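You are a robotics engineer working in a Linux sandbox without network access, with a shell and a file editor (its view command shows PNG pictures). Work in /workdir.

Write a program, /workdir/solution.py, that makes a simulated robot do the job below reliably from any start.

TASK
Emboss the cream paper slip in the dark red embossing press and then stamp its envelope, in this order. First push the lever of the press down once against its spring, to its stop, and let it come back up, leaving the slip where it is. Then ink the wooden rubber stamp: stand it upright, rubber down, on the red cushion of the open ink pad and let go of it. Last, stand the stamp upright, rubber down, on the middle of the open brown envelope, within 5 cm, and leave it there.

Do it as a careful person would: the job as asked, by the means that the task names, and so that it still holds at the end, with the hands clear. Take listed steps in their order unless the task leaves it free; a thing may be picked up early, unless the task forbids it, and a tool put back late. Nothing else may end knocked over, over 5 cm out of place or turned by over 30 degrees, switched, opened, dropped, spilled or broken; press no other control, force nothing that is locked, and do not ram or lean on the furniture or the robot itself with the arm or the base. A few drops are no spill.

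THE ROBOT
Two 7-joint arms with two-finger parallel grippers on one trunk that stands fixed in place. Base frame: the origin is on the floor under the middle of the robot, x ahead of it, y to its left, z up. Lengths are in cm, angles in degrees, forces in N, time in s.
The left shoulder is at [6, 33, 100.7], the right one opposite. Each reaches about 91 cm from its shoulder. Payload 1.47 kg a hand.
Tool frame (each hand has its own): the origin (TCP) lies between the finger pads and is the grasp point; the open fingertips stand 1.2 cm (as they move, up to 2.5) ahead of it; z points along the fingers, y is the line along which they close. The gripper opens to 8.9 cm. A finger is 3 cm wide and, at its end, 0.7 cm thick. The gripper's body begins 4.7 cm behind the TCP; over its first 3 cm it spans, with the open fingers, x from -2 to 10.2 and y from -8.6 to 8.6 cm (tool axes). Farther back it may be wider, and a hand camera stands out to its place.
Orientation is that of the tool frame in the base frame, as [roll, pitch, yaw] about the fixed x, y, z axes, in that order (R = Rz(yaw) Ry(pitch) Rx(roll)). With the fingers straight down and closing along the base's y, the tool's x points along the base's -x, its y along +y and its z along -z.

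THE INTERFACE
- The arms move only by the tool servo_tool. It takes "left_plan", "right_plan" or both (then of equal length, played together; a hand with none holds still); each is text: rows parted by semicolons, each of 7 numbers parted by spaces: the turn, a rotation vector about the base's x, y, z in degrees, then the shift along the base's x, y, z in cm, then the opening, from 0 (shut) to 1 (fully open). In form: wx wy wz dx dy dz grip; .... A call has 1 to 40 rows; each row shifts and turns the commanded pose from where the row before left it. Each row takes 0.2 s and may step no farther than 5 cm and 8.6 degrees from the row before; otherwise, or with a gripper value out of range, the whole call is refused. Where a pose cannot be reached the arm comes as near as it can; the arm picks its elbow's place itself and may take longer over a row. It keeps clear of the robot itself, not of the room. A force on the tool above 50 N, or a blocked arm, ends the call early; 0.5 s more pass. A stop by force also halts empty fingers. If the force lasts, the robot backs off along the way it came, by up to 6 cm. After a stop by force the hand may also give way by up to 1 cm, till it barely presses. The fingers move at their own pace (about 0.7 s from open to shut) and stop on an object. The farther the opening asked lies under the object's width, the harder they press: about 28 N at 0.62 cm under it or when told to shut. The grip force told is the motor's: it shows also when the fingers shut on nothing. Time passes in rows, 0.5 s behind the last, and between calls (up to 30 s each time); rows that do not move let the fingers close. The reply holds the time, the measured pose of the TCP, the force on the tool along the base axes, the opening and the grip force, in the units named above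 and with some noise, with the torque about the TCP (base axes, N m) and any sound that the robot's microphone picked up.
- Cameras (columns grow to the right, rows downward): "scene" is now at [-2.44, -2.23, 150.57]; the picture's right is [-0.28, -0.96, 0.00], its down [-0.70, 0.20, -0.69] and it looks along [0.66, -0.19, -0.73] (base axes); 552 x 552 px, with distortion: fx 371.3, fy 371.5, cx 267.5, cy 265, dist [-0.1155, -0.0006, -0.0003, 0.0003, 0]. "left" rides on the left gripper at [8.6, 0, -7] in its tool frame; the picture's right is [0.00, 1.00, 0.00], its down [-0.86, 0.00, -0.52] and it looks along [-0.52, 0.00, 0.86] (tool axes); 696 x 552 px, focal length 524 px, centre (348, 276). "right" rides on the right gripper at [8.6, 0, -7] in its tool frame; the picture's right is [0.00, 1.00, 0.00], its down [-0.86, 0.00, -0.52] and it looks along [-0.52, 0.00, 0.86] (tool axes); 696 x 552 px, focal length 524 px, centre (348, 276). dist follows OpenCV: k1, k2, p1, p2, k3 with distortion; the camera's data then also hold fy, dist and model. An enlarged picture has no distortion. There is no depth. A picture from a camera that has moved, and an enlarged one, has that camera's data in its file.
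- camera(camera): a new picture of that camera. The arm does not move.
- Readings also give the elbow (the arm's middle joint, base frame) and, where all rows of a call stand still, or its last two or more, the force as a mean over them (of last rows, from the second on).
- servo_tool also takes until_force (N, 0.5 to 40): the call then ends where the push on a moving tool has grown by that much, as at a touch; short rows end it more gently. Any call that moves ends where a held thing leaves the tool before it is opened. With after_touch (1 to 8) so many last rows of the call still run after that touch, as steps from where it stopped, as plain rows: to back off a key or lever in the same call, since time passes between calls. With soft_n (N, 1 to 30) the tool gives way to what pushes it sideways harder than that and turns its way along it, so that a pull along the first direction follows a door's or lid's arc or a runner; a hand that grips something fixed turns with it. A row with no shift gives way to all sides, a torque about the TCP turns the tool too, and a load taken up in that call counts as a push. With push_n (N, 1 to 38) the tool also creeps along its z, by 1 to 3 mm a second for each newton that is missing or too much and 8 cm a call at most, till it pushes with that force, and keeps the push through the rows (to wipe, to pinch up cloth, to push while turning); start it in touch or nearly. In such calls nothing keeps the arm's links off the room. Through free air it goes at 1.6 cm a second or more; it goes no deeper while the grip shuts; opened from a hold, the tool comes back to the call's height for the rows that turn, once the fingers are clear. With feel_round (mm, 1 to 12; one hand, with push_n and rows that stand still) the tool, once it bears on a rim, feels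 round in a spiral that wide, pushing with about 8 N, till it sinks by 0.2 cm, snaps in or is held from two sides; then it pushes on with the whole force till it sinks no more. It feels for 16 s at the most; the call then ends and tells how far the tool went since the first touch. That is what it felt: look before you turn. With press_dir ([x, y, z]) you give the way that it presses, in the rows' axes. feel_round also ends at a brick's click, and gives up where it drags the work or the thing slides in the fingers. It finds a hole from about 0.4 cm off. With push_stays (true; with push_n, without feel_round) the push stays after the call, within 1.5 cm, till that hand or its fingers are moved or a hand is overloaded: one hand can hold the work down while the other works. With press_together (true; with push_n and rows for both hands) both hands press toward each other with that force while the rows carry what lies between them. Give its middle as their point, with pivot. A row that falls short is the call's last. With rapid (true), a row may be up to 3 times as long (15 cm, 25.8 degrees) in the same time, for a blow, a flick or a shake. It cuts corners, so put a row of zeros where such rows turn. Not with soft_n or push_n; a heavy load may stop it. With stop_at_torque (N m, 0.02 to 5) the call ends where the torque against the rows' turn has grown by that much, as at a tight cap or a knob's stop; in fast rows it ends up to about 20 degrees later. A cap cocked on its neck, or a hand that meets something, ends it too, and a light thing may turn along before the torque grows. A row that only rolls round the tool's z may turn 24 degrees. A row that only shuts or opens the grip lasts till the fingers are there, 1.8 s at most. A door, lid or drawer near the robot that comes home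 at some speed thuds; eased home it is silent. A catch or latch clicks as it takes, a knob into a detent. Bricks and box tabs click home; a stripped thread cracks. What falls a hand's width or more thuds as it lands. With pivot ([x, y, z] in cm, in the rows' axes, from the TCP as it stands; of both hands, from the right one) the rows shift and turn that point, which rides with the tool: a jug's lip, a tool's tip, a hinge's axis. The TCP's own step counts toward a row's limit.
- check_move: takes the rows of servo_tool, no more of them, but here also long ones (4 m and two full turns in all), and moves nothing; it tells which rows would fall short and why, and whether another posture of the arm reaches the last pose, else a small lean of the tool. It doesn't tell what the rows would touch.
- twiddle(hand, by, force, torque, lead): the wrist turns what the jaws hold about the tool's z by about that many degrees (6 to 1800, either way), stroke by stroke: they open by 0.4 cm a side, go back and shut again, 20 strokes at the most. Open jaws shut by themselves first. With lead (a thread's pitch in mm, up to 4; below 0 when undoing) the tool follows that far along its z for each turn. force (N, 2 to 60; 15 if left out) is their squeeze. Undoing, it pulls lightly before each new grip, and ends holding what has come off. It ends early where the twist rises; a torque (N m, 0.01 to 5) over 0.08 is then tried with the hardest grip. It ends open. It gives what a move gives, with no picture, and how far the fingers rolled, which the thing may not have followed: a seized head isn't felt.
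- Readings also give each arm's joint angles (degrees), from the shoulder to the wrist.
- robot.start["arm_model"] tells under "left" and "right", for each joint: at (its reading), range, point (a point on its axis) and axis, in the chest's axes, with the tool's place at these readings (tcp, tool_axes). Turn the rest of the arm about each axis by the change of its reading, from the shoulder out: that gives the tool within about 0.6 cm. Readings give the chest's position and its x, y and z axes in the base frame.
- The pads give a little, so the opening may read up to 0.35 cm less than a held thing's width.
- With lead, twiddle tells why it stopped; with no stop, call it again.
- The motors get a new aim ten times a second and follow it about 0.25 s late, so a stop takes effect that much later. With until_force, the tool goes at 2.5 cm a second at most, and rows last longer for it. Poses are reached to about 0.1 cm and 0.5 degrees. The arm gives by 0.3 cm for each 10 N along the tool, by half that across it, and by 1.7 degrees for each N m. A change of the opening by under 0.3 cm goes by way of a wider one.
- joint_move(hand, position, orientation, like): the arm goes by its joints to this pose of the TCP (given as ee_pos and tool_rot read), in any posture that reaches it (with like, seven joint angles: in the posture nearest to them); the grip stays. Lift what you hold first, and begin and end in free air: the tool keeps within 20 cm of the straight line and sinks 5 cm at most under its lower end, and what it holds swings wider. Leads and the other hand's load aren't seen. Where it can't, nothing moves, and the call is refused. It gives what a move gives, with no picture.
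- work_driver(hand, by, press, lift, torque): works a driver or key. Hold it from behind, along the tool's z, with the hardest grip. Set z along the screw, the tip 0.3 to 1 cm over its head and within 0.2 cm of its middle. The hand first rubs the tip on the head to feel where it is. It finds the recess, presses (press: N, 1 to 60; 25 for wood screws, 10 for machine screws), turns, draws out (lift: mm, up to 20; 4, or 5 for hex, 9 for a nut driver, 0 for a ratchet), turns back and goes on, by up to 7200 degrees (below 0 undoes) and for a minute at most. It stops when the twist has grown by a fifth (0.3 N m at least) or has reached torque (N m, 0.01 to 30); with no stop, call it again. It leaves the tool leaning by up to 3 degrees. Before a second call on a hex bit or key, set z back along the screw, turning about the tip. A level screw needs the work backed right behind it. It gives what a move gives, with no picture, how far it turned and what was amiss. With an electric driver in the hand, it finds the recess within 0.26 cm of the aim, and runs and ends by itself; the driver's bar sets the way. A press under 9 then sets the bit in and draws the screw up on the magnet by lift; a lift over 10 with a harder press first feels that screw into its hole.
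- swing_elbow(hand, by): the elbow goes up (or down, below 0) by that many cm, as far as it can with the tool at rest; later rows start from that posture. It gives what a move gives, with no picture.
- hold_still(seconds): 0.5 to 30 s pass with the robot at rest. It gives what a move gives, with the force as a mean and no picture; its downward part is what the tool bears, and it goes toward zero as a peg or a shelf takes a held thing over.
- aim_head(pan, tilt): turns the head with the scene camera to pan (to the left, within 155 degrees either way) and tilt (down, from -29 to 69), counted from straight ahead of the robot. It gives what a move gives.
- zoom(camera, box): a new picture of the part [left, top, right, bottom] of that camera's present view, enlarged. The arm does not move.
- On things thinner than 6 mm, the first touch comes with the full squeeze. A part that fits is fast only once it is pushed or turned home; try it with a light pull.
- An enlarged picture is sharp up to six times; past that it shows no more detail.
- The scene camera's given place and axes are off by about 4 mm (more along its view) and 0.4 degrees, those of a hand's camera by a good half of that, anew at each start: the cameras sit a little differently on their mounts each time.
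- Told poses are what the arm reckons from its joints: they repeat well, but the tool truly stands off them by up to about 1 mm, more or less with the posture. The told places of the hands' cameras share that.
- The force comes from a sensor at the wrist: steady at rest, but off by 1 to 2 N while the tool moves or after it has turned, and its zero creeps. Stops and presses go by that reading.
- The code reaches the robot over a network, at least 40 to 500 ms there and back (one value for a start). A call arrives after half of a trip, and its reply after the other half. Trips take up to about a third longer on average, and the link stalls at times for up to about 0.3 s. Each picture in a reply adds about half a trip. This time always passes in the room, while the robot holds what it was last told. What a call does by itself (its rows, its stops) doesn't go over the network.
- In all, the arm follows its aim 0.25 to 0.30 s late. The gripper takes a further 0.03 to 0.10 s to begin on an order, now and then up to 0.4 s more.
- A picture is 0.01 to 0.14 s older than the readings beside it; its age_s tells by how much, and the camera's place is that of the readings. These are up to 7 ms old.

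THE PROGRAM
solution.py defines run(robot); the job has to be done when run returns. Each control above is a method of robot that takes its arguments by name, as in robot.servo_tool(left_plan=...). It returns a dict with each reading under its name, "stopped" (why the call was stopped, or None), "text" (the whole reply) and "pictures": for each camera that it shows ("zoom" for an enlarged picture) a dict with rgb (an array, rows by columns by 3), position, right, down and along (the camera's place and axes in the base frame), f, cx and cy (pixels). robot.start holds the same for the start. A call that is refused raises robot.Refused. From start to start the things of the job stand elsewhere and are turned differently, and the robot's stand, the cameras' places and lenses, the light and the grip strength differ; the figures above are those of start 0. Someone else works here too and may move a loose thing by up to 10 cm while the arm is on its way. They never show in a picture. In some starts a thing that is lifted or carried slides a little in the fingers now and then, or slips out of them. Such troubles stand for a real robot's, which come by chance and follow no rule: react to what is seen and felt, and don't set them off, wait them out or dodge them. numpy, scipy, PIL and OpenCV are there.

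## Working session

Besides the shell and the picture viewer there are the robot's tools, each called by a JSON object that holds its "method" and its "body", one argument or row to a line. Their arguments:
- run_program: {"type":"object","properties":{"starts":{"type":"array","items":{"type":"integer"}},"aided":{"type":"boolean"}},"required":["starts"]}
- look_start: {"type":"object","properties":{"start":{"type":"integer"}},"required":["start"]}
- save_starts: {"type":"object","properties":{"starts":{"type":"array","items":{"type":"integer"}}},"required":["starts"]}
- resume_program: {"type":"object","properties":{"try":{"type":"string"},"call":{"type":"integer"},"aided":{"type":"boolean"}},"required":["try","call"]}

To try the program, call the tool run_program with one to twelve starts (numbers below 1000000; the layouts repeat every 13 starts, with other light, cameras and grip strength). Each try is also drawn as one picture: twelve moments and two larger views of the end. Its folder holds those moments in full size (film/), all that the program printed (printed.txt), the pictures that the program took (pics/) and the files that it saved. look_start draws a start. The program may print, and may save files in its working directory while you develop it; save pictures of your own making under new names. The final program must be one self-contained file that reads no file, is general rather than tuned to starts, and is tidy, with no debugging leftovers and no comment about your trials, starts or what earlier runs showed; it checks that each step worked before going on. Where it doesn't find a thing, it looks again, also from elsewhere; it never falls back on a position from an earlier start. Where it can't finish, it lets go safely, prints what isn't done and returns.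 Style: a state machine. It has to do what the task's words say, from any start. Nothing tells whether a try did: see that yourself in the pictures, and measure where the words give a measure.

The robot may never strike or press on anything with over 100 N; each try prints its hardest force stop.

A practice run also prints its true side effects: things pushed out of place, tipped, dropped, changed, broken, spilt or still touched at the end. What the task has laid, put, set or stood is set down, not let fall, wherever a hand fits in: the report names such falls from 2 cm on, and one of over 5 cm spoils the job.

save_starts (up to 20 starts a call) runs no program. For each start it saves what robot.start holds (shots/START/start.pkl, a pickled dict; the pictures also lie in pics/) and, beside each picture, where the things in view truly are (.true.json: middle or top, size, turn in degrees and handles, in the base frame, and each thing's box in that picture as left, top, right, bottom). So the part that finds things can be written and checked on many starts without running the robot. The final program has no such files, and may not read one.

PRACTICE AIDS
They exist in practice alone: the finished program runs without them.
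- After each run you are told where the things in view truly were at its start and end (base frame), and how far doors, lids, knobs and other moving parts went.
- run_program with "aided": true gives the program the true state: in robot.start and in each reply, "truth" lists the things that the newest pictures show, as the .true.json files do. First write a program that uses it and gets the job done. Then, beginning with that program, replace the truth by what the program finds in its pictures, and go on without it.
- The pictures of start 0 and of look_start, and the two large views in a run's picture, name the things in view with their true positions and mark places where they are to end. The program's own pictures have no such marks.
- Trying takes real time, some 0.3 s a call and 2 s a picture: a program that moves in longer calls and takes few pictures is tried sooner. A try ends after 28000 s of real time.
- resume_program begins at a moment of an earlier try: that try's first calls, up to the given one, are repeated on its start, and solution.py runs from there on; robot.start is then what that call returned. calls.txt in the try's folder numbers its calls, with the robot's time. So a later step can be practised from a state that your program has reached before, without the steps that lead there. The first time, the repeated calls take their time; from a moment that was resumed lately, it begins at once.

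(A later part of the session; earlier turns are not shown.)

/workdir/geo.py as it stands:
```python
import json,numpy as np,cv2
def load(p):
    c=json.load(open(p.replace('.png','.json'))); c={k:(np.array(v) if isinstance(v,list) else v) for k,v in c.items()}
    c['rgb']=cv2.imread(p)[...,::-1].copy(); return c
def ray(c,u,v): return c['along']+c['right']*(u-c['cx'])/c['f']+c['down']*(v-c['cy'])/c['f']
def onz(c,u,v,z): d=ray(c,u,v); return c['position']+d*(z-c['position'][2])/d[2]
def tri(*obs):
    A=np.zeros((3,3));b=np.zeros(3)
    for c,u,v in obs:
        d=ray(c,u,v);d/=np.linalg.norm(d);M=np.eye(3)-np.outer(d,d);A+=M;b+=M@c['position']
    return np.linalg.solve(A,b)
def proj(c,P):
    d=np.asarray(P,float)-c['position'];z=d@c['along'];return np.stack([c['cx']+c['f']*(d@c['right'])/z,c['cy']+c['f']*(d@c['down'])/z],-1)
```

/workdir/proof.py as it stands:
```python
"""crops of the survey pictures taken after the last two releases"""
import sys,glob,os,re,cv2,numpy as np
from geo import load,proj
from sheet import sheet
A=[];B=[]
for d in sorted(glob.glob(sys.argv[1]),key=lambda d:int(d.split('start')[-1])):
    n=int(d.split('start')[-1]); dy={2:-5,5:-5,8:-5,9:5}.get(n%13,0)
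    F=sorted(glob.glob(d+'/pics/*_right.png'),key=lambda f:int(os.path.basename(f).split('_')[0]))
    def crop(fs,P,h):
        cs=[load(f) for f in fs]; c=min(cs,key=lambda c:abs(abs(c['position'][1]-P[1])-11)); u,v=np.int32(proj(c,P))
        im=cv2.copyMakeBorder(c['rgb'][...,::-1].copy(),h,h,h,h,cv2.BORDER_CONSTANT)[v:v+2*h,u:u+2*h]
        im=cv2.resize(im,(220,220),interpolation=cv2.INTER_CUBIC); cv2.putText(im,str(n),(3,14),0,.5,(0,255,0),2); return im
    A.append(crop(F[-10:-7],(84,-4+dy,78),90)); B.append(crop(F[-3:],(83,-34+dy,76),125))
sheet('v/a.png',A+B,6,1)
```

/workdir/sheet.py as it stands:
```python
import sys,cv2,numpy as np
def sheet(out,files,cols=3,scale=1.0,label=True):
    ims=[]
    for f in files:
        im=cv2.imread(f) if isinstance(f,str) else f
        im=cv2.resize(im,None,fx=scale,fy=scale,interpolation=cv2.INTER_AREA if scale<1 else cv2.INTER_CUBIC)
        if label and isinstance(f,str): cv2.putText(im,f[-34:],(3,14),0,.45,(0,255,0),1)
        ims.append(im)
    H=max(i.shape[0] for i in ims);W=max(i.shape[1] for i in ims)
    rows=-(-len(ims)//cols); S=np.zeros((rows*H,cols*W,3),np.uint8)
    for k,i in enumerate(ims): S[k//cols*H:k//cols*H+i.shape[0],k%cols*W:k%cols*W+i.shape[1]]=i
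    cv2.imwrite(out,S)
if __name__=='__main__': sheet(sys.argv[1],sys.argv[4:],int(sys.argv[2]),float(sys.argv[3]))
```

{"method": "run_program", "body": {
  "starts": [130000,130014,130028,130042,130056,130070,130084,130098,130112,130126,130140,130154]
}}

```text
start 130000: the program ran to its end; ended at 144 s after 92 calls; force stops 0; side effects: none; picture: runs/012_start130000/film.png
truly, at the start (base frame, cm): embosser lever middle [64.9, -10.0, 84.6], turned to -24.0 degrees (shut -24.0, open 1.0); rubber stamp middle [70.8, -34.0, 78.9], turned 14.0 degrees; ink pad middle [84.0, -4.0, 75.6], turned 180.0 degrees; open kraft envelope middle [83.8, -34.0, 75.0], turned 180.0 degrees; right tape on the garden painting middle [55.2, -29.6, 75.0], turned -91.0 degrees; garden painting middle [60.7, -29.7, 75.0], turned 180.0 degrees; bottom tape on the garden painting middle [61.7, -21.5, 75.1], turned 178.0 degrees; top tape on the garden painting middle [59.0, -37.8, 75.1], turned 179.0 degrees; right tape on the yellow painting middle [55.4, -44.6, 75.0], turned -90.0 degrees; left tape on the garden painting middle [66.2, -30.3, 75.0], turned -90.0 degrees; cream paper scrap middle [64.2, -10.0, 76.2], turned 180.0 degrees; lentil doughnut middle [64.0, 6.4, 76.7]; yellow painting middle [60.8, -44.2, 75.0], turned 180.0 degrees; card embosser middle [65.0, -10.0, 77.5], turned -90.0 degrees
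truly, at the end (base frame, cm): embosser lever middle [64.9, -10.0, 84.6], turned to -24.0 degrees (shut -24.0, open 1.0); rubber stamp middle [81.7, -33.8, 79.0], turned -16.0 degrees; ink pad middle [84.0, -4.0, 75.6], turned 180.0 degrees; open kraft envelope middle [83.9, -34.0, 75.0], turned 180.0 degrees; cream paper scrap middle [64.2, -10.0, 76.2], turned 180.0 degrees; card embosser middle [65.0, -10.0, 77.5], turned -90.0 degrees; magenta pencil middle [74.0, 6.7, 78.0], turned 7.0 degrees; size seven round brush middle [68.3, 1.3, 75.3], turned 8.0 degrees; striped paper straw middle [90.5, -25.5, 85.2], turned -180.0 degrees; size double zero fine brush middle [66.8, 2.0, 75.2], turned -173.0 degrees; lentil doughnut middle [69.1, 6.6, 76.6]; lentil doughnut middle [64.0, 6.4, 76.7]; bottom tape on the garden painting middle [61.7, -21.5, 75.1], turned 178.0 degrees; ink pad lid middle [84.0, -11.3, 75.3], turned to 180.0 degrees (shut 0.0, open 180.0); steel bowl middle [66.5, 8.3, 76.6], turned 180.0 degrees; flared glass middle [90.3, -24.1, 82.4], turned 180.0 degrees
truly, parts that move: embosser lever turns from -24 (shut) to 1 (open) degrees: -24 at the start, -24 to -0.2 on the way, -24 at the end; ink pad lid turns from 0 (shut) to 180 (open) degrees: 180 at the start, 180 to 180 on the way, 180 at the end
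The slip is embossed and the lever is back up.
The stamp stands on the ink cushion.
The stamp stands on the envelope.

start 130014: the program ran to its end; ended at 128 s after 92 calls; force stops 0; side effects: none; picture: runs/012_start130014/film.png
truly, at the start (base frame, cm): embosser lever middle [64.9, -10.0, 84.6], turned to -24.0 degrees (shut -24.0, open 1.0); rubber stamp middle [77.0, -21.1, 78.9], turned -157.0 degrees; ink pad middle [84.0, -4.0, 75.6], turned 180.0 degrees; open kraft envelope middle [83.8, -34.0, 75.0], turned 180.0 degrees; right tape on the garden painting middle [55.2, -29.6, 75.0], turned -91.0 degrees; garden painting middle [60.7, -29.7, 75.0], turned 180.0 degrees; top tape on the garden painting middle [59.0, -37.8, 75.1], turned 179.0 degrees; right tape on the yellow painting middle [55.4, -44.6, 75.0], turned -90.0 degrees; bottom tape on the garden painting middle [61.7, -21.5, 75.1], turned 178.0 degrees; lentil doughnut middle [64.0, 6.4, 76.7]; yellow painting middle [60.8, -44.2, 75.0], turned 180.0 degrees; left tape on the garden painting middle [66.2, -30.3, 75.0], turned -90.0 degrees
truly, at the end (base frame, cm): embosser lever middle [64.9, -10.0, 84.6], turned to -24.0 degrees (shut -24.0, open 1.0); rubber stamp middle [81.8, -33.8, 79.0], turned 160.0 degrees; ink pad middle [84.0, -4.0, 75.6], turned 180.0 degrees; open kraft envelope middle [83.9, -34.0, 75.0], turned 180.0 degrees; cream paper scrap middle [64.2, -10.0, 76.2], turned 180.0 degrees; card embosser middle [65.0, -10.0, 77.5], turned -90.0 degrees; magenta pencil middle [74.0, 6.7, 78.0], turned 7.0 degrees; size seven round brush middle [68.3, 1.3, 75.3], turned 8.0 degrees; striped paper straw middle [90.5, -25.5, 85.2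], turned -180.0 degrees; size double zero fine brush middle [66.8, 2.0, 75.2], turned -173.0 degrees; lentil doughnut middle [69.1, 6.6, 76.6]; lentil doughnut middle [64.0, 6.4, 76.7]; bottom tape on the garden painting middle [61.7, -21.5, 75.1], turned 178.0 degrees; ink pad lid middle [84.0, -11.3, 75.3], turned to 180.0 degrees (shut 0.0, open 180.0); flared glass middle [90.3, -24.1, 82.4], turned 180.0 degrees; steel bowl middle [66.5, 8.3, 76.6], turned 180.0 degrees
truly, parts that move: embosser lever turns from -24 (shut) to 1 (open) degrees: -24 at the start, -24 to -0.2 on the way, -24 at the end; ink pad lid turns from 0 (shut) to 180 (open) degrees: 180 at the start, 180 to 180 on the way, 180 at the end
The slip is embossed and the lever is back up.
The stamp stands on the ink cushion.
The stamp stands on the envelope.

start 130028: the program ran to its end; ended at 136 s after 92 calls; force stops 0; side effects: none; picture: runs/012_start130028/film.png
truly, at the start (base frame, cm): embosser lever middle [64.9, -15.0, 84.6], turned to -24.0 degrees (shut -24.0, open 1.0); rubber stamp middle [70.3, -40.2, 78.9], turned -101.0 degrees; ink pad middle [84.0, -9.0, 75.6], turned -180.0 degrees; open kraft envelope middle [83.9, -39.0, 75.0], turned 180.0 degrees; lentil doughnut middle [64.0, 1.4, 76.7]; right tape on the garden painting middle [55.3, -34.6, 75.0], turned -90.0 degrees
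truly, at the end (base frame, cm): embosser lever middle [64.9, -15.0, 84.6], turned to -24.0 degrees (shut -24.0, open 1.0); rubber stamp middle [81.8, -38.5, 79.0], turned -45.0 degrees; ink pad middle [84.0, -8.9, 75.6], turned 180.0 degrees; open kraft envelope middle [83.9, -39.0, 75.0], turned 180.0 degrees; magenta pencil middle [74.0, 1.7, 78.0], turned 7.0 degrees; cream paper scrap middle [64.2, -15.0, 76.2], turned -180.0 degrees; card embosser middle [65.0, -15.0, 77.5], turned -90.0 degrees; size seven round brush middle [68.3, -3.7, 75.3], turned 8.0 degrees; lentil doughnut middle [69.1, 1.6, 76.6]; lentil doughnut middle [64.0, 1.4, 76.7]; size double zero fine brush middle [66.8, -3.0, 75.2], turned -173.0 degrees; steel bowl middle [66.5, 3.3, 76.6], turned 180.0 degrees; chutney cup middle [66.9, 6.4, 77.1], turned 180.0 degrees; top tape on the unfinished painting middle [82.1, -2.3, 75.1], turned 180.0 degrees; ink pad lid middle [84.0, -16.1, 75.3], turned to 180.0 degrees (shut 0.0, open 180.0); striped paper straw middle [90.5, -30.5, 85.2], turned -180.0 degrees
truly, parts that move: embosser lever turns from -24 (shut) to 1 (open) degrees: -24 at the start, -24 to -0.2 on the way, -24 at the end; ink pad lid turns from 0 (shut) to 180 (open) degrees: 180 at the start, 180 to 180 on the way, 180 at the end
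The slip is embossed and the lever is back up.
The stamp stands on the ink cushion.
The stamp stands on the envelope.

start 130042: the program ran to its end; ended at 132 s after 92 calls; force stops 0; side effects: none; picture: runs/012_start130042/film.png
truly, at the start (base frame, cm): embosser lever middle [64.9, -10.0, 84.6], turned to -24.0 degrees (shut -24.0, open 1.0); rubber stamp middle [72.0, -27.1, 78.9], turned 85.0 degrees; ink pad middle [84.0, -4.0, 75.6], turned 180.0 degrees; open kraft envelope middle [83.8, -34.0, 75.0], turned 180.0 degrees; right tape on the garden painting middle [55.2, -29.6, 75.0], turned -91.0 degrees
truly, at the end (base frame, cm): embosser lever middle [64.9, -10.0, 84.6], turned to -24.0 degrees (shut -24.0, open 1.0); rubber stamp middle [81.7, -34.0, 79.0], turned 134.0 degrees; ink pad middle [84.0, -3.9, 75.6], turned 180.0 degrees; open kraft envelope middle [83.9, -34.0, 75.0], turned 180.0 degrees; cream paper scrap middle [64.2, -10.0, 76.2], turned 180.0 degrees; card embosser middle [65.0, -10.0, 77.5], turned -90.0 degrees; magenta pencil middle [74.0, 6.7, 78.0], turned 7.0 degrees; size seven round brush middle [68.3, 1.3, 75.3], turned 8.0 degrees; striped paper straw middle [90.5, -25.5, 85.2], turned -180.0 degrees; size double zero fine brush middle [66.8, 2.0, 75.2], turned -173.0 degrees; lentil doughnut middle [69.1, 6.6, 76.6]; lentil doughnut middle [64.0, 6.4, 76.7]; bottom tape on the garden painting middle [61.7, -21.5, 75.1], turned 178.0 degrees; ink pad lid middle [84.0, -11.1, 75.3], turned to 180.0 degrees (shut 0.0, open 180.0); flared glass middle [90.3, -24.1, 82.4], turned 180.0 degrees; steel bowl middle [66.5, 8.3, 76.6], turned 180.0 degrees
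truly, parts that move: embosser lever turns from -24 (shut) to 1 (open) degrees: -24 at the start, -24 to -0.2 on the way, -24 at the end; ink pad lid turns from 0 (shut) to 180 (open) degrees: 180 at the start, 180 to 180 on the way, 180 at the end
The slip is embossed and the lever is back up.
The stamp stands on the ink cushion.
The stamp stands on the envelope.

start 130056: the program ran to its end; ended at 125 s after 92 calls; force stops 0; side effects: none; picture: runs/012_start130056/film.png
truly, at the start (base frame, cm): embosser lever middle [64.9, -10.0, 84.6], turned to -24.0 degrees (shut -24.0, open 1.0); rubber stamp middle [70.6, -30.8, 78.9], turned 52.0 degrees; ink pad middle [84.0, -4.0, 75.6], turned 180.0 degrees; open kraft envelope middle [83.8, -34.0, 75.0], turned 180.0 degrees; lentil doughnut middle [64.0, 6.4, 76.7]; chutney cup middle [66.9, 11.3, 77.1], turned 180.0 degrees; steel bowl middle [66.5, 8.3, 76.6], turned 180.0 degrees; size double zero fine brush middle [66.8, 2.0, 75.2], turned -173.0 degrees; cream paper scrap middle [64.2, -10.0, 76.2], turned 180.0 degrees; lentil doughnut middle [69.1, 6.6, 76.6]; right tape on the garden painting middle [55.2, -29.6, 75.0], turned -91.0 degrees; size seven round brush middle [68.3, 1.3, 75.3], turned 8.0 degrees
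truly, at the end (base frame, cm): embosser lever middle [64.9, -10.0, 84.6], turned to -24.0 degrees (shut -24.0, open 1.0); rubber stamp middle [81.7, -33.9, 79.0], turned -10.0 degrees; ink pad middle [84.1, -4.0, 75.6], turned 180.0 degrees; open kraft envelope middle [83.8, -34.0, 75.0], turned 180.0 degrees; cream paper scrap middle [64.2, -10.0, 76.2], turned 180.0 degrees; card embosser middle [65.0, -10.0, 77.5], turned -90.0 degrees; magenta pencil middle [74.0, 6.7, 78.0], turned 7.0 degrees; size seven round brush middle [68.3, 1.3, 75.3], turned 8.0 degrees; striped paper straw middle [90.5, -25.5, 85.2], turned -180.0 degrees; size double zero fine brush middle [66.8, 2.0, 75.2], turned -173.0 degrees; lentil doughnut middle [69.1, 6.6, 76.6]; lentil doughnut middle [64.0, 6.4, 76.7]; bottom tape on the garden painting middle [61.7, -21.5, 75.1], turned 178.0 degrees; ink pad lid middle [84.0, -11.2, 75.3], turned to 180.0 degrees (shut 0.0, open 180.0); flared glass middle [90.3, -24.1, 82.4], turned 180.0 degrees; steel bowl middle [66.5, 8.3, 76.6], turned 180.0 degrees
truly, parts that move: embosser lever turns from -24 (shut) to 1 (open) degrees: -24 at the start, -24 to -0.2 on the way, -24 at the end; ink pad lid turns from 0 (shut) to 180 (open) degrees: 180 at the start, 180 to 180 on the way, 180 at the end
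The slip is embossed and the lever is back up.
The stamp stands on the ink cushion.
The stamp stands on the envelope.

start 130070: the program ran to its end; ended at 128 s after 93 calls; force stops 0; side effects: none; picture: runs/012_start130070/film.png
truly, at the start (base frame, cm): embosser lever middle [64.9, -15.0, 84.6], turned to -24.0 degrees (shut -24.0, open 1.0); rubber stamp middle [71.8, -39.1, 78.9], turned 78.0 degrees; ink pad middle [84.0, -9.0, 75.6], turned 180.0 degrees; open kraft envelope middle [83.8, -39.0, 75.0], turned 180.0 degrees; lentil doughnut middle [64.0, 1.4, 76.7]; chutney cup middle [66.9, 6.3, 77.1], turned 180.0 degrees; steel bowl middle [66.5, 3.3, 76.6], turned 180.0 degrees; right tape on the garden painting middle [55.2, -34.6, 75.0], turned -91.0 degrees; lentil doughnut middle [69.1, 1.6, 76.6]; size double zero fine brush middle [66.7, -3.0, 75.2], turned -173.0 degrees; size seven round brush middle [68.3, -3.7, 75.3], turned 8.0 degrees; cream paper scrap middle [64.2, -15.0, 76.2], turned 180.0 degrees; garden painting middle [60.7, -34.7, 75.0], turned 180.0 degrees
truly, at the end (base frame, cm): embosser lever middle [64.9, -15.0, 84.6], turned to -24.0 degrees (shut -24.0, open 1.0); rubber stamp middle [81.6, -39.0, 79.0], turned 130.0 degrees; ink pad middle [84.0, -9.1, 75.6], turned 180.0 degrees; open kraft envelope middle [83.9, -39.0, 75.0], turned 180.0 degrees; magenta pencil middle [74.0, 1.7, 78.0], turned 7.0 degrees; cream paper scrap middle [64.2, -15.0, 76.2], turned 180.0 degrees; card embosser middle [65.0, -15.0, 77.5], turned -90.0 degrees; size seven round brush middle [68.3, -3.7, 75.3], turned 8.0 degrees; lentil doughnut middle [69.1, 1.6, 76.6]; lentil doughnut middle [64.0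, 1.4, 76.7]; size double zero fine brush middle [66.7, -3.0, 75.2], turned -173.0 degrees; steel bowl middle [66.5, 3.3, 76.6], turned 180.0 degrees; chutney cup middle [66.9, 6.3, 77.1], turned 180.0 degrees; top tape on the unfinished painting middle [82.1, -2.3, 75.1], turned 180.0 degrees; ink pad lid middle [84.0, -16.3, 75.3], turned to 180.0 degrees (shut 0.0, open 180.0); striped paper straw middle [90.5, -30.5, 85.2], turned -180.0 degrees
truly, parts that move: embosser lever turns from -24 (shut) to 1 (open) degrees: -24 at the start, -24 to -0.2 on the way, -24 at the end; ink pad lid turns from 0 (shut) to 180 (open) degrees: 180 at the start, 180 to 180 on the way, 180 at the end
The slip is embossed and the lever is back up.
The stamp stands on the ink cushion.
The stamp stands on the envelope.

start 130084: the program ran to its end; ended at 129 s after 92 calls; force stops 0; side effects: none; picture: runs/012_start130084/film.png
truly, at the start (base frame, cm): embosser lever middle [64.9, -10.0, 84.6], turned to -24.0 degrees (shut -24.0, open 1.0); rubber stamp middle [81.2, -18.6, 78.9], turned -100.0 degrees; ink pad middle [84.0, -4.0, 75.6], turned 180.0 degrees; open kraft envelope middle [83.8, -34.0, 75.0], turned 180.0 degrees
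truly, at the end (base frame, cm): embosser lever middle [64.9, -10.0, 84.6], turned to -24.0 degrees (shut -24.0, open 1.0); rubber stamp middle [81.7, -33.7, 79.0], turned -161.0 degrees; ink pad middle [84.0, -4.0, 75.6], turned -180.0 degrees; open kraft envelope middle [83.9, -34.0, 75.0], turned 180.0 degrees; cream paper scrap middle [64.2, -10.0, 76.2], turned 180.0 degrees; card embosser middle [65.0, -10.0, 77.5], turned -90.0 degrees; magenta pencil middle [74.0, 6.7, 78.0], turned 7.0 degrees; size seven round brush middle [68.3, 1.3, 75.3], turned 8.0 degrees; striped paper straw middle [90.5, -25.5, 85.2], turned -180.0 degrees; size double zero fine brush middle [66.8, 2.0, 75.2], turned -173.0 degrees; lentil doughnut middle [69.1, 6.6, 76.6]; lentil doughnut middle [64.0, 6.4, 76.7]; bottom tape on the garden painting middle [61.7, -21.5, 75.1], turned 178.0 degrees; ink pad lid middle [84.0, -11.3, 75.3], turned to 180.0 degrees (shut 0.0, open 180.0); steel bowl middle [66.5, 8.3, 76.6], turned 180.0 degrees; flared glass middle [90.3, -24.1, 82.4], turned 180.0 degrees
truly, parts that move: embosser lever turns from -24 (shut) to 1 (open) degrees: -24 at the start, -24 to -0.2 on the way, -24 at the end; ink pad lid turns from 0 (shut) to 180 (open) degrees: 180 at the start, 180 to 180 on the way, 180 at the end
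The slip is embossed and the lever is back up.
The stamp stands on the ink cushion.
The stamp stands on the envelope.

start 130098: the program ran to its end; ended at 143 s after 92 calls; force stops 0; side effects: none; picture: runs/012_start130098/film.png
truly, at the start (base frame, cm): embosser lever middle [64.9, -10.0, 84.6], turned to -24.0 degrees (shut -24.0, open 1.0); rubber stamp middle [75.9, -23.4, 78.9], turned -178.0 degrees; ink pad middle [84.0, -4.0, 75.6], turned 180.0 degrees; open kraft envelope middle [83.8, -34.0, 75.0], turned 180.0 degrees; right tape on the garden painting middle [55.2, -29.6, 75.0], turned -91.0 degrees; lentil doughnut middle [64.0, 6.4, 76.7]; chutney cup middle [66.9, 11.3, 77.1], turned 180.0 degrees; garden painting middle [60.7, -29.7, 75.0], turned 180.0 degrees; steel bowl middle [66.5, 8.3, 76.6], turned 180.0 degrees; top tape on the garden painting middle [59.0, -37.8, 75.1], turned 179.0 degrees; bottom tape on the garden painting middle [61.7, -21.5, 75.1], turned 178.0 degrees; right tape on the yellow painting middle [55.4, -44.6, 75.0], turned -90.0 degrees
truly, at the end (base frame, cm): embosser lever middle [64.9, -10.0, 84.6], turned to -24.0 degrees (shut -24.0, open 1.0); rubber stamp middle [81.7, -33.8, 79.0], turned 164.0 degrees; ink pad middle [84.0, -4.0, 75.6], turned 180.0 degrees; open kraft envelope middle [83.9, -34.0, 75.0], turned 180.0 degrees; cream paper scrap middle [64.2, -10.0, 76.2], turned 180.0 degrees; card embosser middle [65.0, -10.0, 77.5], turned -90.0 degrees; magenta pencil middle [74.0, 6.7, 78.0], turned 7.0 degrees; size seven round brush middle [68.3, 1.3, 75.3], turned 8.0 degrees; striped paper straw middle [90.5, -25.5, 85.2], turned -180.0 degrees; size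 double zero fine brush middle [66.8, 2.0, 75.2], turned -173.0 degrees; lentil doughnut middle [69.1, 6.6, 76.6]; lentil doughnut middle [64.0, 6.4, 76.7]; bottom tape on the garden painting middle [61.7, -21.5, 75.1], turned 178.0 degrees; ink pad lid middle [84.0, -11.2, 75.3], turned to 180.0 degrees (shut 0.0, open 180.0); flared glass middle [90.3, -24.1, 82.4], turned 180.0 degrees; steel bowl middle [66.5, 8.3, 76.6], turned 180.0 degrees
truly, parts that move: embosser lever turns from -24 (shut) to 1 (open) degrees: -24 at the start, -24 to -0.2 on the way, -24 at the end; ink pad lid turns from 0 (shut) to 180 (open) degrees: 180 at the start, 180 to 180 on the way, 180 at the end
The slip is embossed and the lever is back up.
The stamp stands on the ink cushion.
The stamp stands on the envelope.

start 130112: the program ran to its end; ended at 145 s after 93 calls; force stops 0; side effects: none; picture: runs/012_start130112/film.png
truly, at the start (base frame, cm): embosser lever middle [64.9, -15.0, 84.6], turned to -24.0 degrees (shut -24.0, open 1.0); rubber stamp middle [81.0, -24.9, 78.9], turned 103.0 degrees; ink pad middle [84.0, -9.0, 75.6], turned -180.0 degrees; open kraft envelope middle [83.9, -39.0, 75.0], turned 180.0 degrees
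truly, at the end (base frame, cm): embosser lever middle [64.9, -15.0, 84.6], turned to -24.0 degrees (shut -24.0, open 1.0); rubber stamp middle [81.7, -38.6, 79.0], turned 122.0 degrees; ink pad middle [84.0, -9.0, 75.6], turned 180.0 degrees; open kraft envelope middle [83.9, -39.1, 75.0], turned 180.0 degrees; magenta pencil middle [74.0, 1.7, 78.0], turned 7.0 degrees; cream paper scrap middle [64.2, -15.0, 76.2], turned -180.0 degrees; card embosser middle [65.0, -15.0, 77.5], turned -90.0 degrees; size seven round brush middle [68.3, -3.7, 75.3], turned 8.0 degrees; lentil doughnut middle [69.1, 1.6, 76.6]; lentil doughnut middle [64.0, 1.4, 76.7]; size double zero fine brush middle [66.8, -3.0, 75.2], turned -173.0 degrees; steel bowl middle [66.5, 3.3, 76.6], turned 180.0 degrees; chutney cup middle [66.9, 6.4, 77.1], turned 180.0 degrees; top tape on the unfinished painting middle [82.1, -2.3, 75.1], turned 180.0 degrees; ink pad lid middle [84.0, -16.3, 75.3], turned to 180.0 degrees (shut 0.0, open 180.0); striped paper straw middle [90.5, -30.5, 85.2], turned -180.0 degrees
truly, parts that move: embosser lever turns from -24 (shut) to 1 (open) degrees: -24 at the start, -24 to -0.2 on the way, -24 at the end; ink pad lid turns from 0 (shut) to 180 (open) degrees: 180 at the start, 180 to 180 on the way, 180 at the end
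The slip is embossed and the lever is back up.
The stamp stands on the ink cushion.
The stamp stands on the envelope.

start 130126: the program ran to its end; ended at 147 s after 92 calls; force stops 0; side effects: none; picture: runs/012_start130126/film.png
truly, at the start (base frame, cm): embosser lever middle [64.9, -5.0, 84.6], turned to -24.0 degrees (shut -24.0, open 1.0); rubber stamp middle [77.7, -16.0, 78.9], turned 101.0 degrees; ink pad middle [84.0, 1.0, 75.6], turned 180.0 degrees; open kraft envelope middle [83.8, -29.0, 75.0], turned 180.0 degrees; right tape on the garden painting middle [55.2, -24.6, 75.0], turned -91.0 degrees; right tape on the yellow painting middle [55.4, -39.6, 75.0], turned -90.0 degrees; top tape on the garden painting middle [59.0, -32.8, 75.1], turned 179.0 degrees; garden painting middle [60.7, -24.7, 75.0], turned 180.0 degrees; bottom tape on the garden painting middle [61.7, -16.5, 75.1], turned 178.0 degrees; yellow painting middle [60.8, -39.2, 75.0], turned 180.0 degrees; left tape on the garden painting middle [66.2, -25.3, 75.0], turned -90.0 degrees; lentil doughnut middle [64.0, 11.4, 76.7]; top tape on the yellow painting middle [60.7, -43.9, 75.1], turned -179.0 degrees; size six round brush middle [62.3, -44.5, 75.4], turned -177.0 degrees
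truly, at the end (base frame, cm): embosser lever middle [64.9, -5.0, 84.6], turned to -24.0 degrees (shut -24.0, open 1.0); rubber stamp middle [81.5, -28.8, 79.0], turned 140.0 degrees; ink pad middle [84.0, 0.9, 75.6], turned 180.0 degrees; open kraft envelope middle [83.9, -29.0, 75.0], turned 180.0 degrees; cream paper scrap middle [64.2, -5.0, 76.2], turned 180.0 degrees; card embosser middle [65.0, -5.0, 77.5], turned -90.0 degrees; striped paper straw middle [90.5, -20.5, 85.2], turned -180.0 degrees; bottom tape on the garden painting middle [61.7, -16.5, 75.1], turned 178.0 degrees; flared glass middle [90.3, -19.1, 82.4], turned 180.0 degrees; size seven round brush middle [68.3, 6.3, 75.3], turned 8.0 degrees; ink pad lid middle [84.0, -6.3, 75.3], turned to 180.0 degrees (shut 0.0, open 180.0); left tape on the garden painting middle [66.2, -25.3, 75.0], turned -90.0 degrees; magenta pencil middle [74.0, 11.7, 78.0], turned 7.0 degrees; size double zero fine brush middle [66.8, 7.0, 75.2], turned -173.0 degrees; garden painting middle [60.7, -24.7, 75.0], turned 180.0 degrees; lentil doughnut middle [69.1, 11.6, 76.6]
truly, parts that move: embosser lever turns from -24 (shut) to 1 (open) degrees: -24 at the start, -24 to -0.3 on the way, -24 at the end; ink pad lid turns from 0 (shut) to 180 (open) degrees: 180 at the start, 180 to 180 on the way, 180 at the end
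The slip is embossed and the lever is back up.
The stamp stands on the ink cushion.
The stamp stands on the envelope.

start 130140: the program ran to its end; ended at 151 s after 93 calls; force stops 0; side effects: none; picture: runs/012_start130140/film.png
truly, at the start (base frame, cm): embosser lever middle [64.9, -10.0, 84.6], turned to -24.0 degrees (shut -24.0, open 1.0); rubber stamp middle [79.2, -21.5, 78.9], turned 116.0 degrees; ink pad middle [84.0, -4.0, 75.6], turned -180.0 degrees; open kraft envelope middle [83.9, -34.0, 75.0], turned 180.0 degrees; lentil doughnut middle [64.0, 6.4, 76.7]; chutney cup middle [66.9, 11.4, 77.1], turned 180.0 degrees; steel bowl middle [66.5, 8.3, 76.6], turned 180.0 degrees
truly, at the end (base frame, cm): embosser lever middle [64.9, -10.0, 84.6], turned to -24.0 degrees (shut -24.0, open 1.0); rubber stamp middle [81.7, -33.9, 79.0], turned 146.0 degrees; ink pad middle [84.0, -4.0, 75.6], turned -180.0 degrees; open kraft envelope middle [83.9, -34.0, 75.0], turned -180.0 degrees; cream paper scrap middle [64.2, -10.0, 76.2], turned -180.0 degrees; card embosser middle [65.0, -10.0, 77.5], turned -90.0 degrees; magenta pencil middle [74.0, 6.7, 78.0], turned 7.0 degrees; size seven round brush middle [68.3, 1.3, 75.3], turned 8.0 degrees; striped paper straw middle [90.5, -25.5, 85.2], turned -180.0 degrees; size double zero fine brush middle [66.8, 2.0, 75.2], turned -173.0 degrees; lentil doughnut middle [69.1, 6.6, 76.6]; lentil doughnut middle [64.0, 6.4, 76.7]; bottom tape on the garden painting middle [61.7, -21.5, 75.1], turned 178.0 degrees; ink pad lid middle [84.0, -11.2, 75.3], turned to 180.0 degrees (shut 0.0, open 180.0); steel bowl middle [66.5, 8.3, 76.6], turned 180.0 degrees; flared glass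 middle [90.3, -24.0, 82.4], turned 180.0 degrees
truly, parts that move: embosser lever turns from -24 (shut) to 1 (open) degrees: -24 at the start, -24 to -0.3 on the way, -24 at the end; ink pad lid turns from 0 (shut) to 180 (open) degrees: 180 at the start, 180 to 180 on the way, 180 at the end
The slip is embossed and the lever is back up.
The stamp stands on the ink cushion.
The stamp stands on the envelope.

start 130154: the program ran to its end; ended at 161 s after 92 calls; force stops 0; side effects: none; picture: runs/012_start130154/film.png
truly, at the start (base frame, cm): embosser lever middle [64.9, -10.0, 84.6], turned to -24.0 degrees (shut -24.0, open 1.0); rubber stamp middle [78.8, -21.7, 78.9], turned -88.0 degrees; ink pad middle [84.0, -4.0, 75.6], turned 180.0 degrees; open kraft envelope middle [83.8, -34.0, 75.0], turned 180.0 degrees; right tape on the garden painting middle [55.2, -29.6, 75.0], turned -91.0 degrees; garden painting middle [60.7, -29.7, 75.0], turned 180.0 degrees; bottom tape on the garden painting middle [61.7, -21.5, 75.1], turned 178.0 degrees; top tape on the garden painting middle [59.0, -37.8, 75.1], turned 179.0 degrees; right tape on the yellow painting middle [55.4, -44.6, 75.0], turned -90.0 degrees; left tape on the garden painting middle [66.2, -30.3, 75.0], turned -90.0 degrees; cream paper scrap middle [64.2, -10.0, 76.2], turned 180.0 degrees
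truly, at the end (base frame, cm): embosser lever middle [64.9, -10.0, 84.6], turned to -24.0 degrees (shut -24.0, open 1.0); rubber stamp middle [81.5, -33.5, 79.0], turned -44.0 degrees; ink pad middle [84.0, -4.0, 75.6], turned 180.0 degrees; open kraft envelope middle [83.9, -34.0, 75.0], turned 180.0 degrees; cream paper scrap middle [64.2, -10.0, 76.2], turned 180.0 degrees; card embosser middle [65.0, -10.0, 77.5], turned -90.0 degrees; magenta pencil middle [74.0, 6.7, 78.0], turned 7.0 degrees; size seven round brush middle [68.3, 1.3, 75.3], turned 8.0 degrees; striped paper straw middle [90.5, -25.5, 85.2], turned -180.0 degrees; size double zero fine brush middle [66.8, 2.0, 75.2], turned -173.0 degrees; lentil doughnut middle [69.1, 6.6, 76.6]; lentil doughnut middle [64.0, 6.4, 76.7]; bottom tape on the garden painting middle [61.7, -21.5, 75.1], turned 178.0 degrees; ink pad lid middle [84.0, -11.3, 75.3], turned to 180.0 degrees (shut 0.0, open 180.0); flared glass middle [90.3, -24.1, 82.4], turned 180.0 degrees; steel bowl middle [66.5, 8.3, 76.6], turned 180.0 degrees
truly, parts that move: embosser lever turns from -24 (shut) to 1 (open) degrees: -24 at the start, -24 to -0.2 on the way, -24 at the end; ink pad lid turns from 0 (shut) to 180 (open) degrees: 180 at the start, 180 to 180 on the way, 180 at the end
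The slip is embossed and the lever is back up.
The stamp stands on the ink cushion.
The stamp stands on the envelope.
```

```bash
cd /workdir && python3 proof.py 'runs/012_*' && for s in 130070 130112 130140; do echo $s; cut -c1-150 runs/012_start$s/calls.txt | grep -n -i "until" ; done; head -30 runs/012_start130070/calls.txt | cut -c1-200
```

```text
130070
130112
130140
1 2.6 s servo_tool
2 3.4 s servo_tool
3 6.9 s joint_move
4 7.7 s servo_tool
5 8.6 s servo_tool
6 8.7 s camera
7 10.2 s servo_tool
8 11.0 s servo_tool
9 11.1 s camera
10 12.9 s servo_tool
11 13.7 s servo_tool
12 13.9 s camera
13 19.5 s servo_tool
14 21.1 s servo_tool
15 21.2 s camera
16 23.8 s servo_tool
17 29.3 s servo_tool
18 30.7 s servo_tool
19 35.5 s servo_tool
20 36.6 s servo_tool
21 38.4 s servo_tool
22 39.2 s servo_tool
23 39.3 s camera
24 40.9 s servo_tool
25 42.1 s joint_move
26 43.0 s servo_tool
27 43.8 s servo_tool
28 43.9 s camera
29 45.4 s servo_tool
30 46.2 s servo_tool
```

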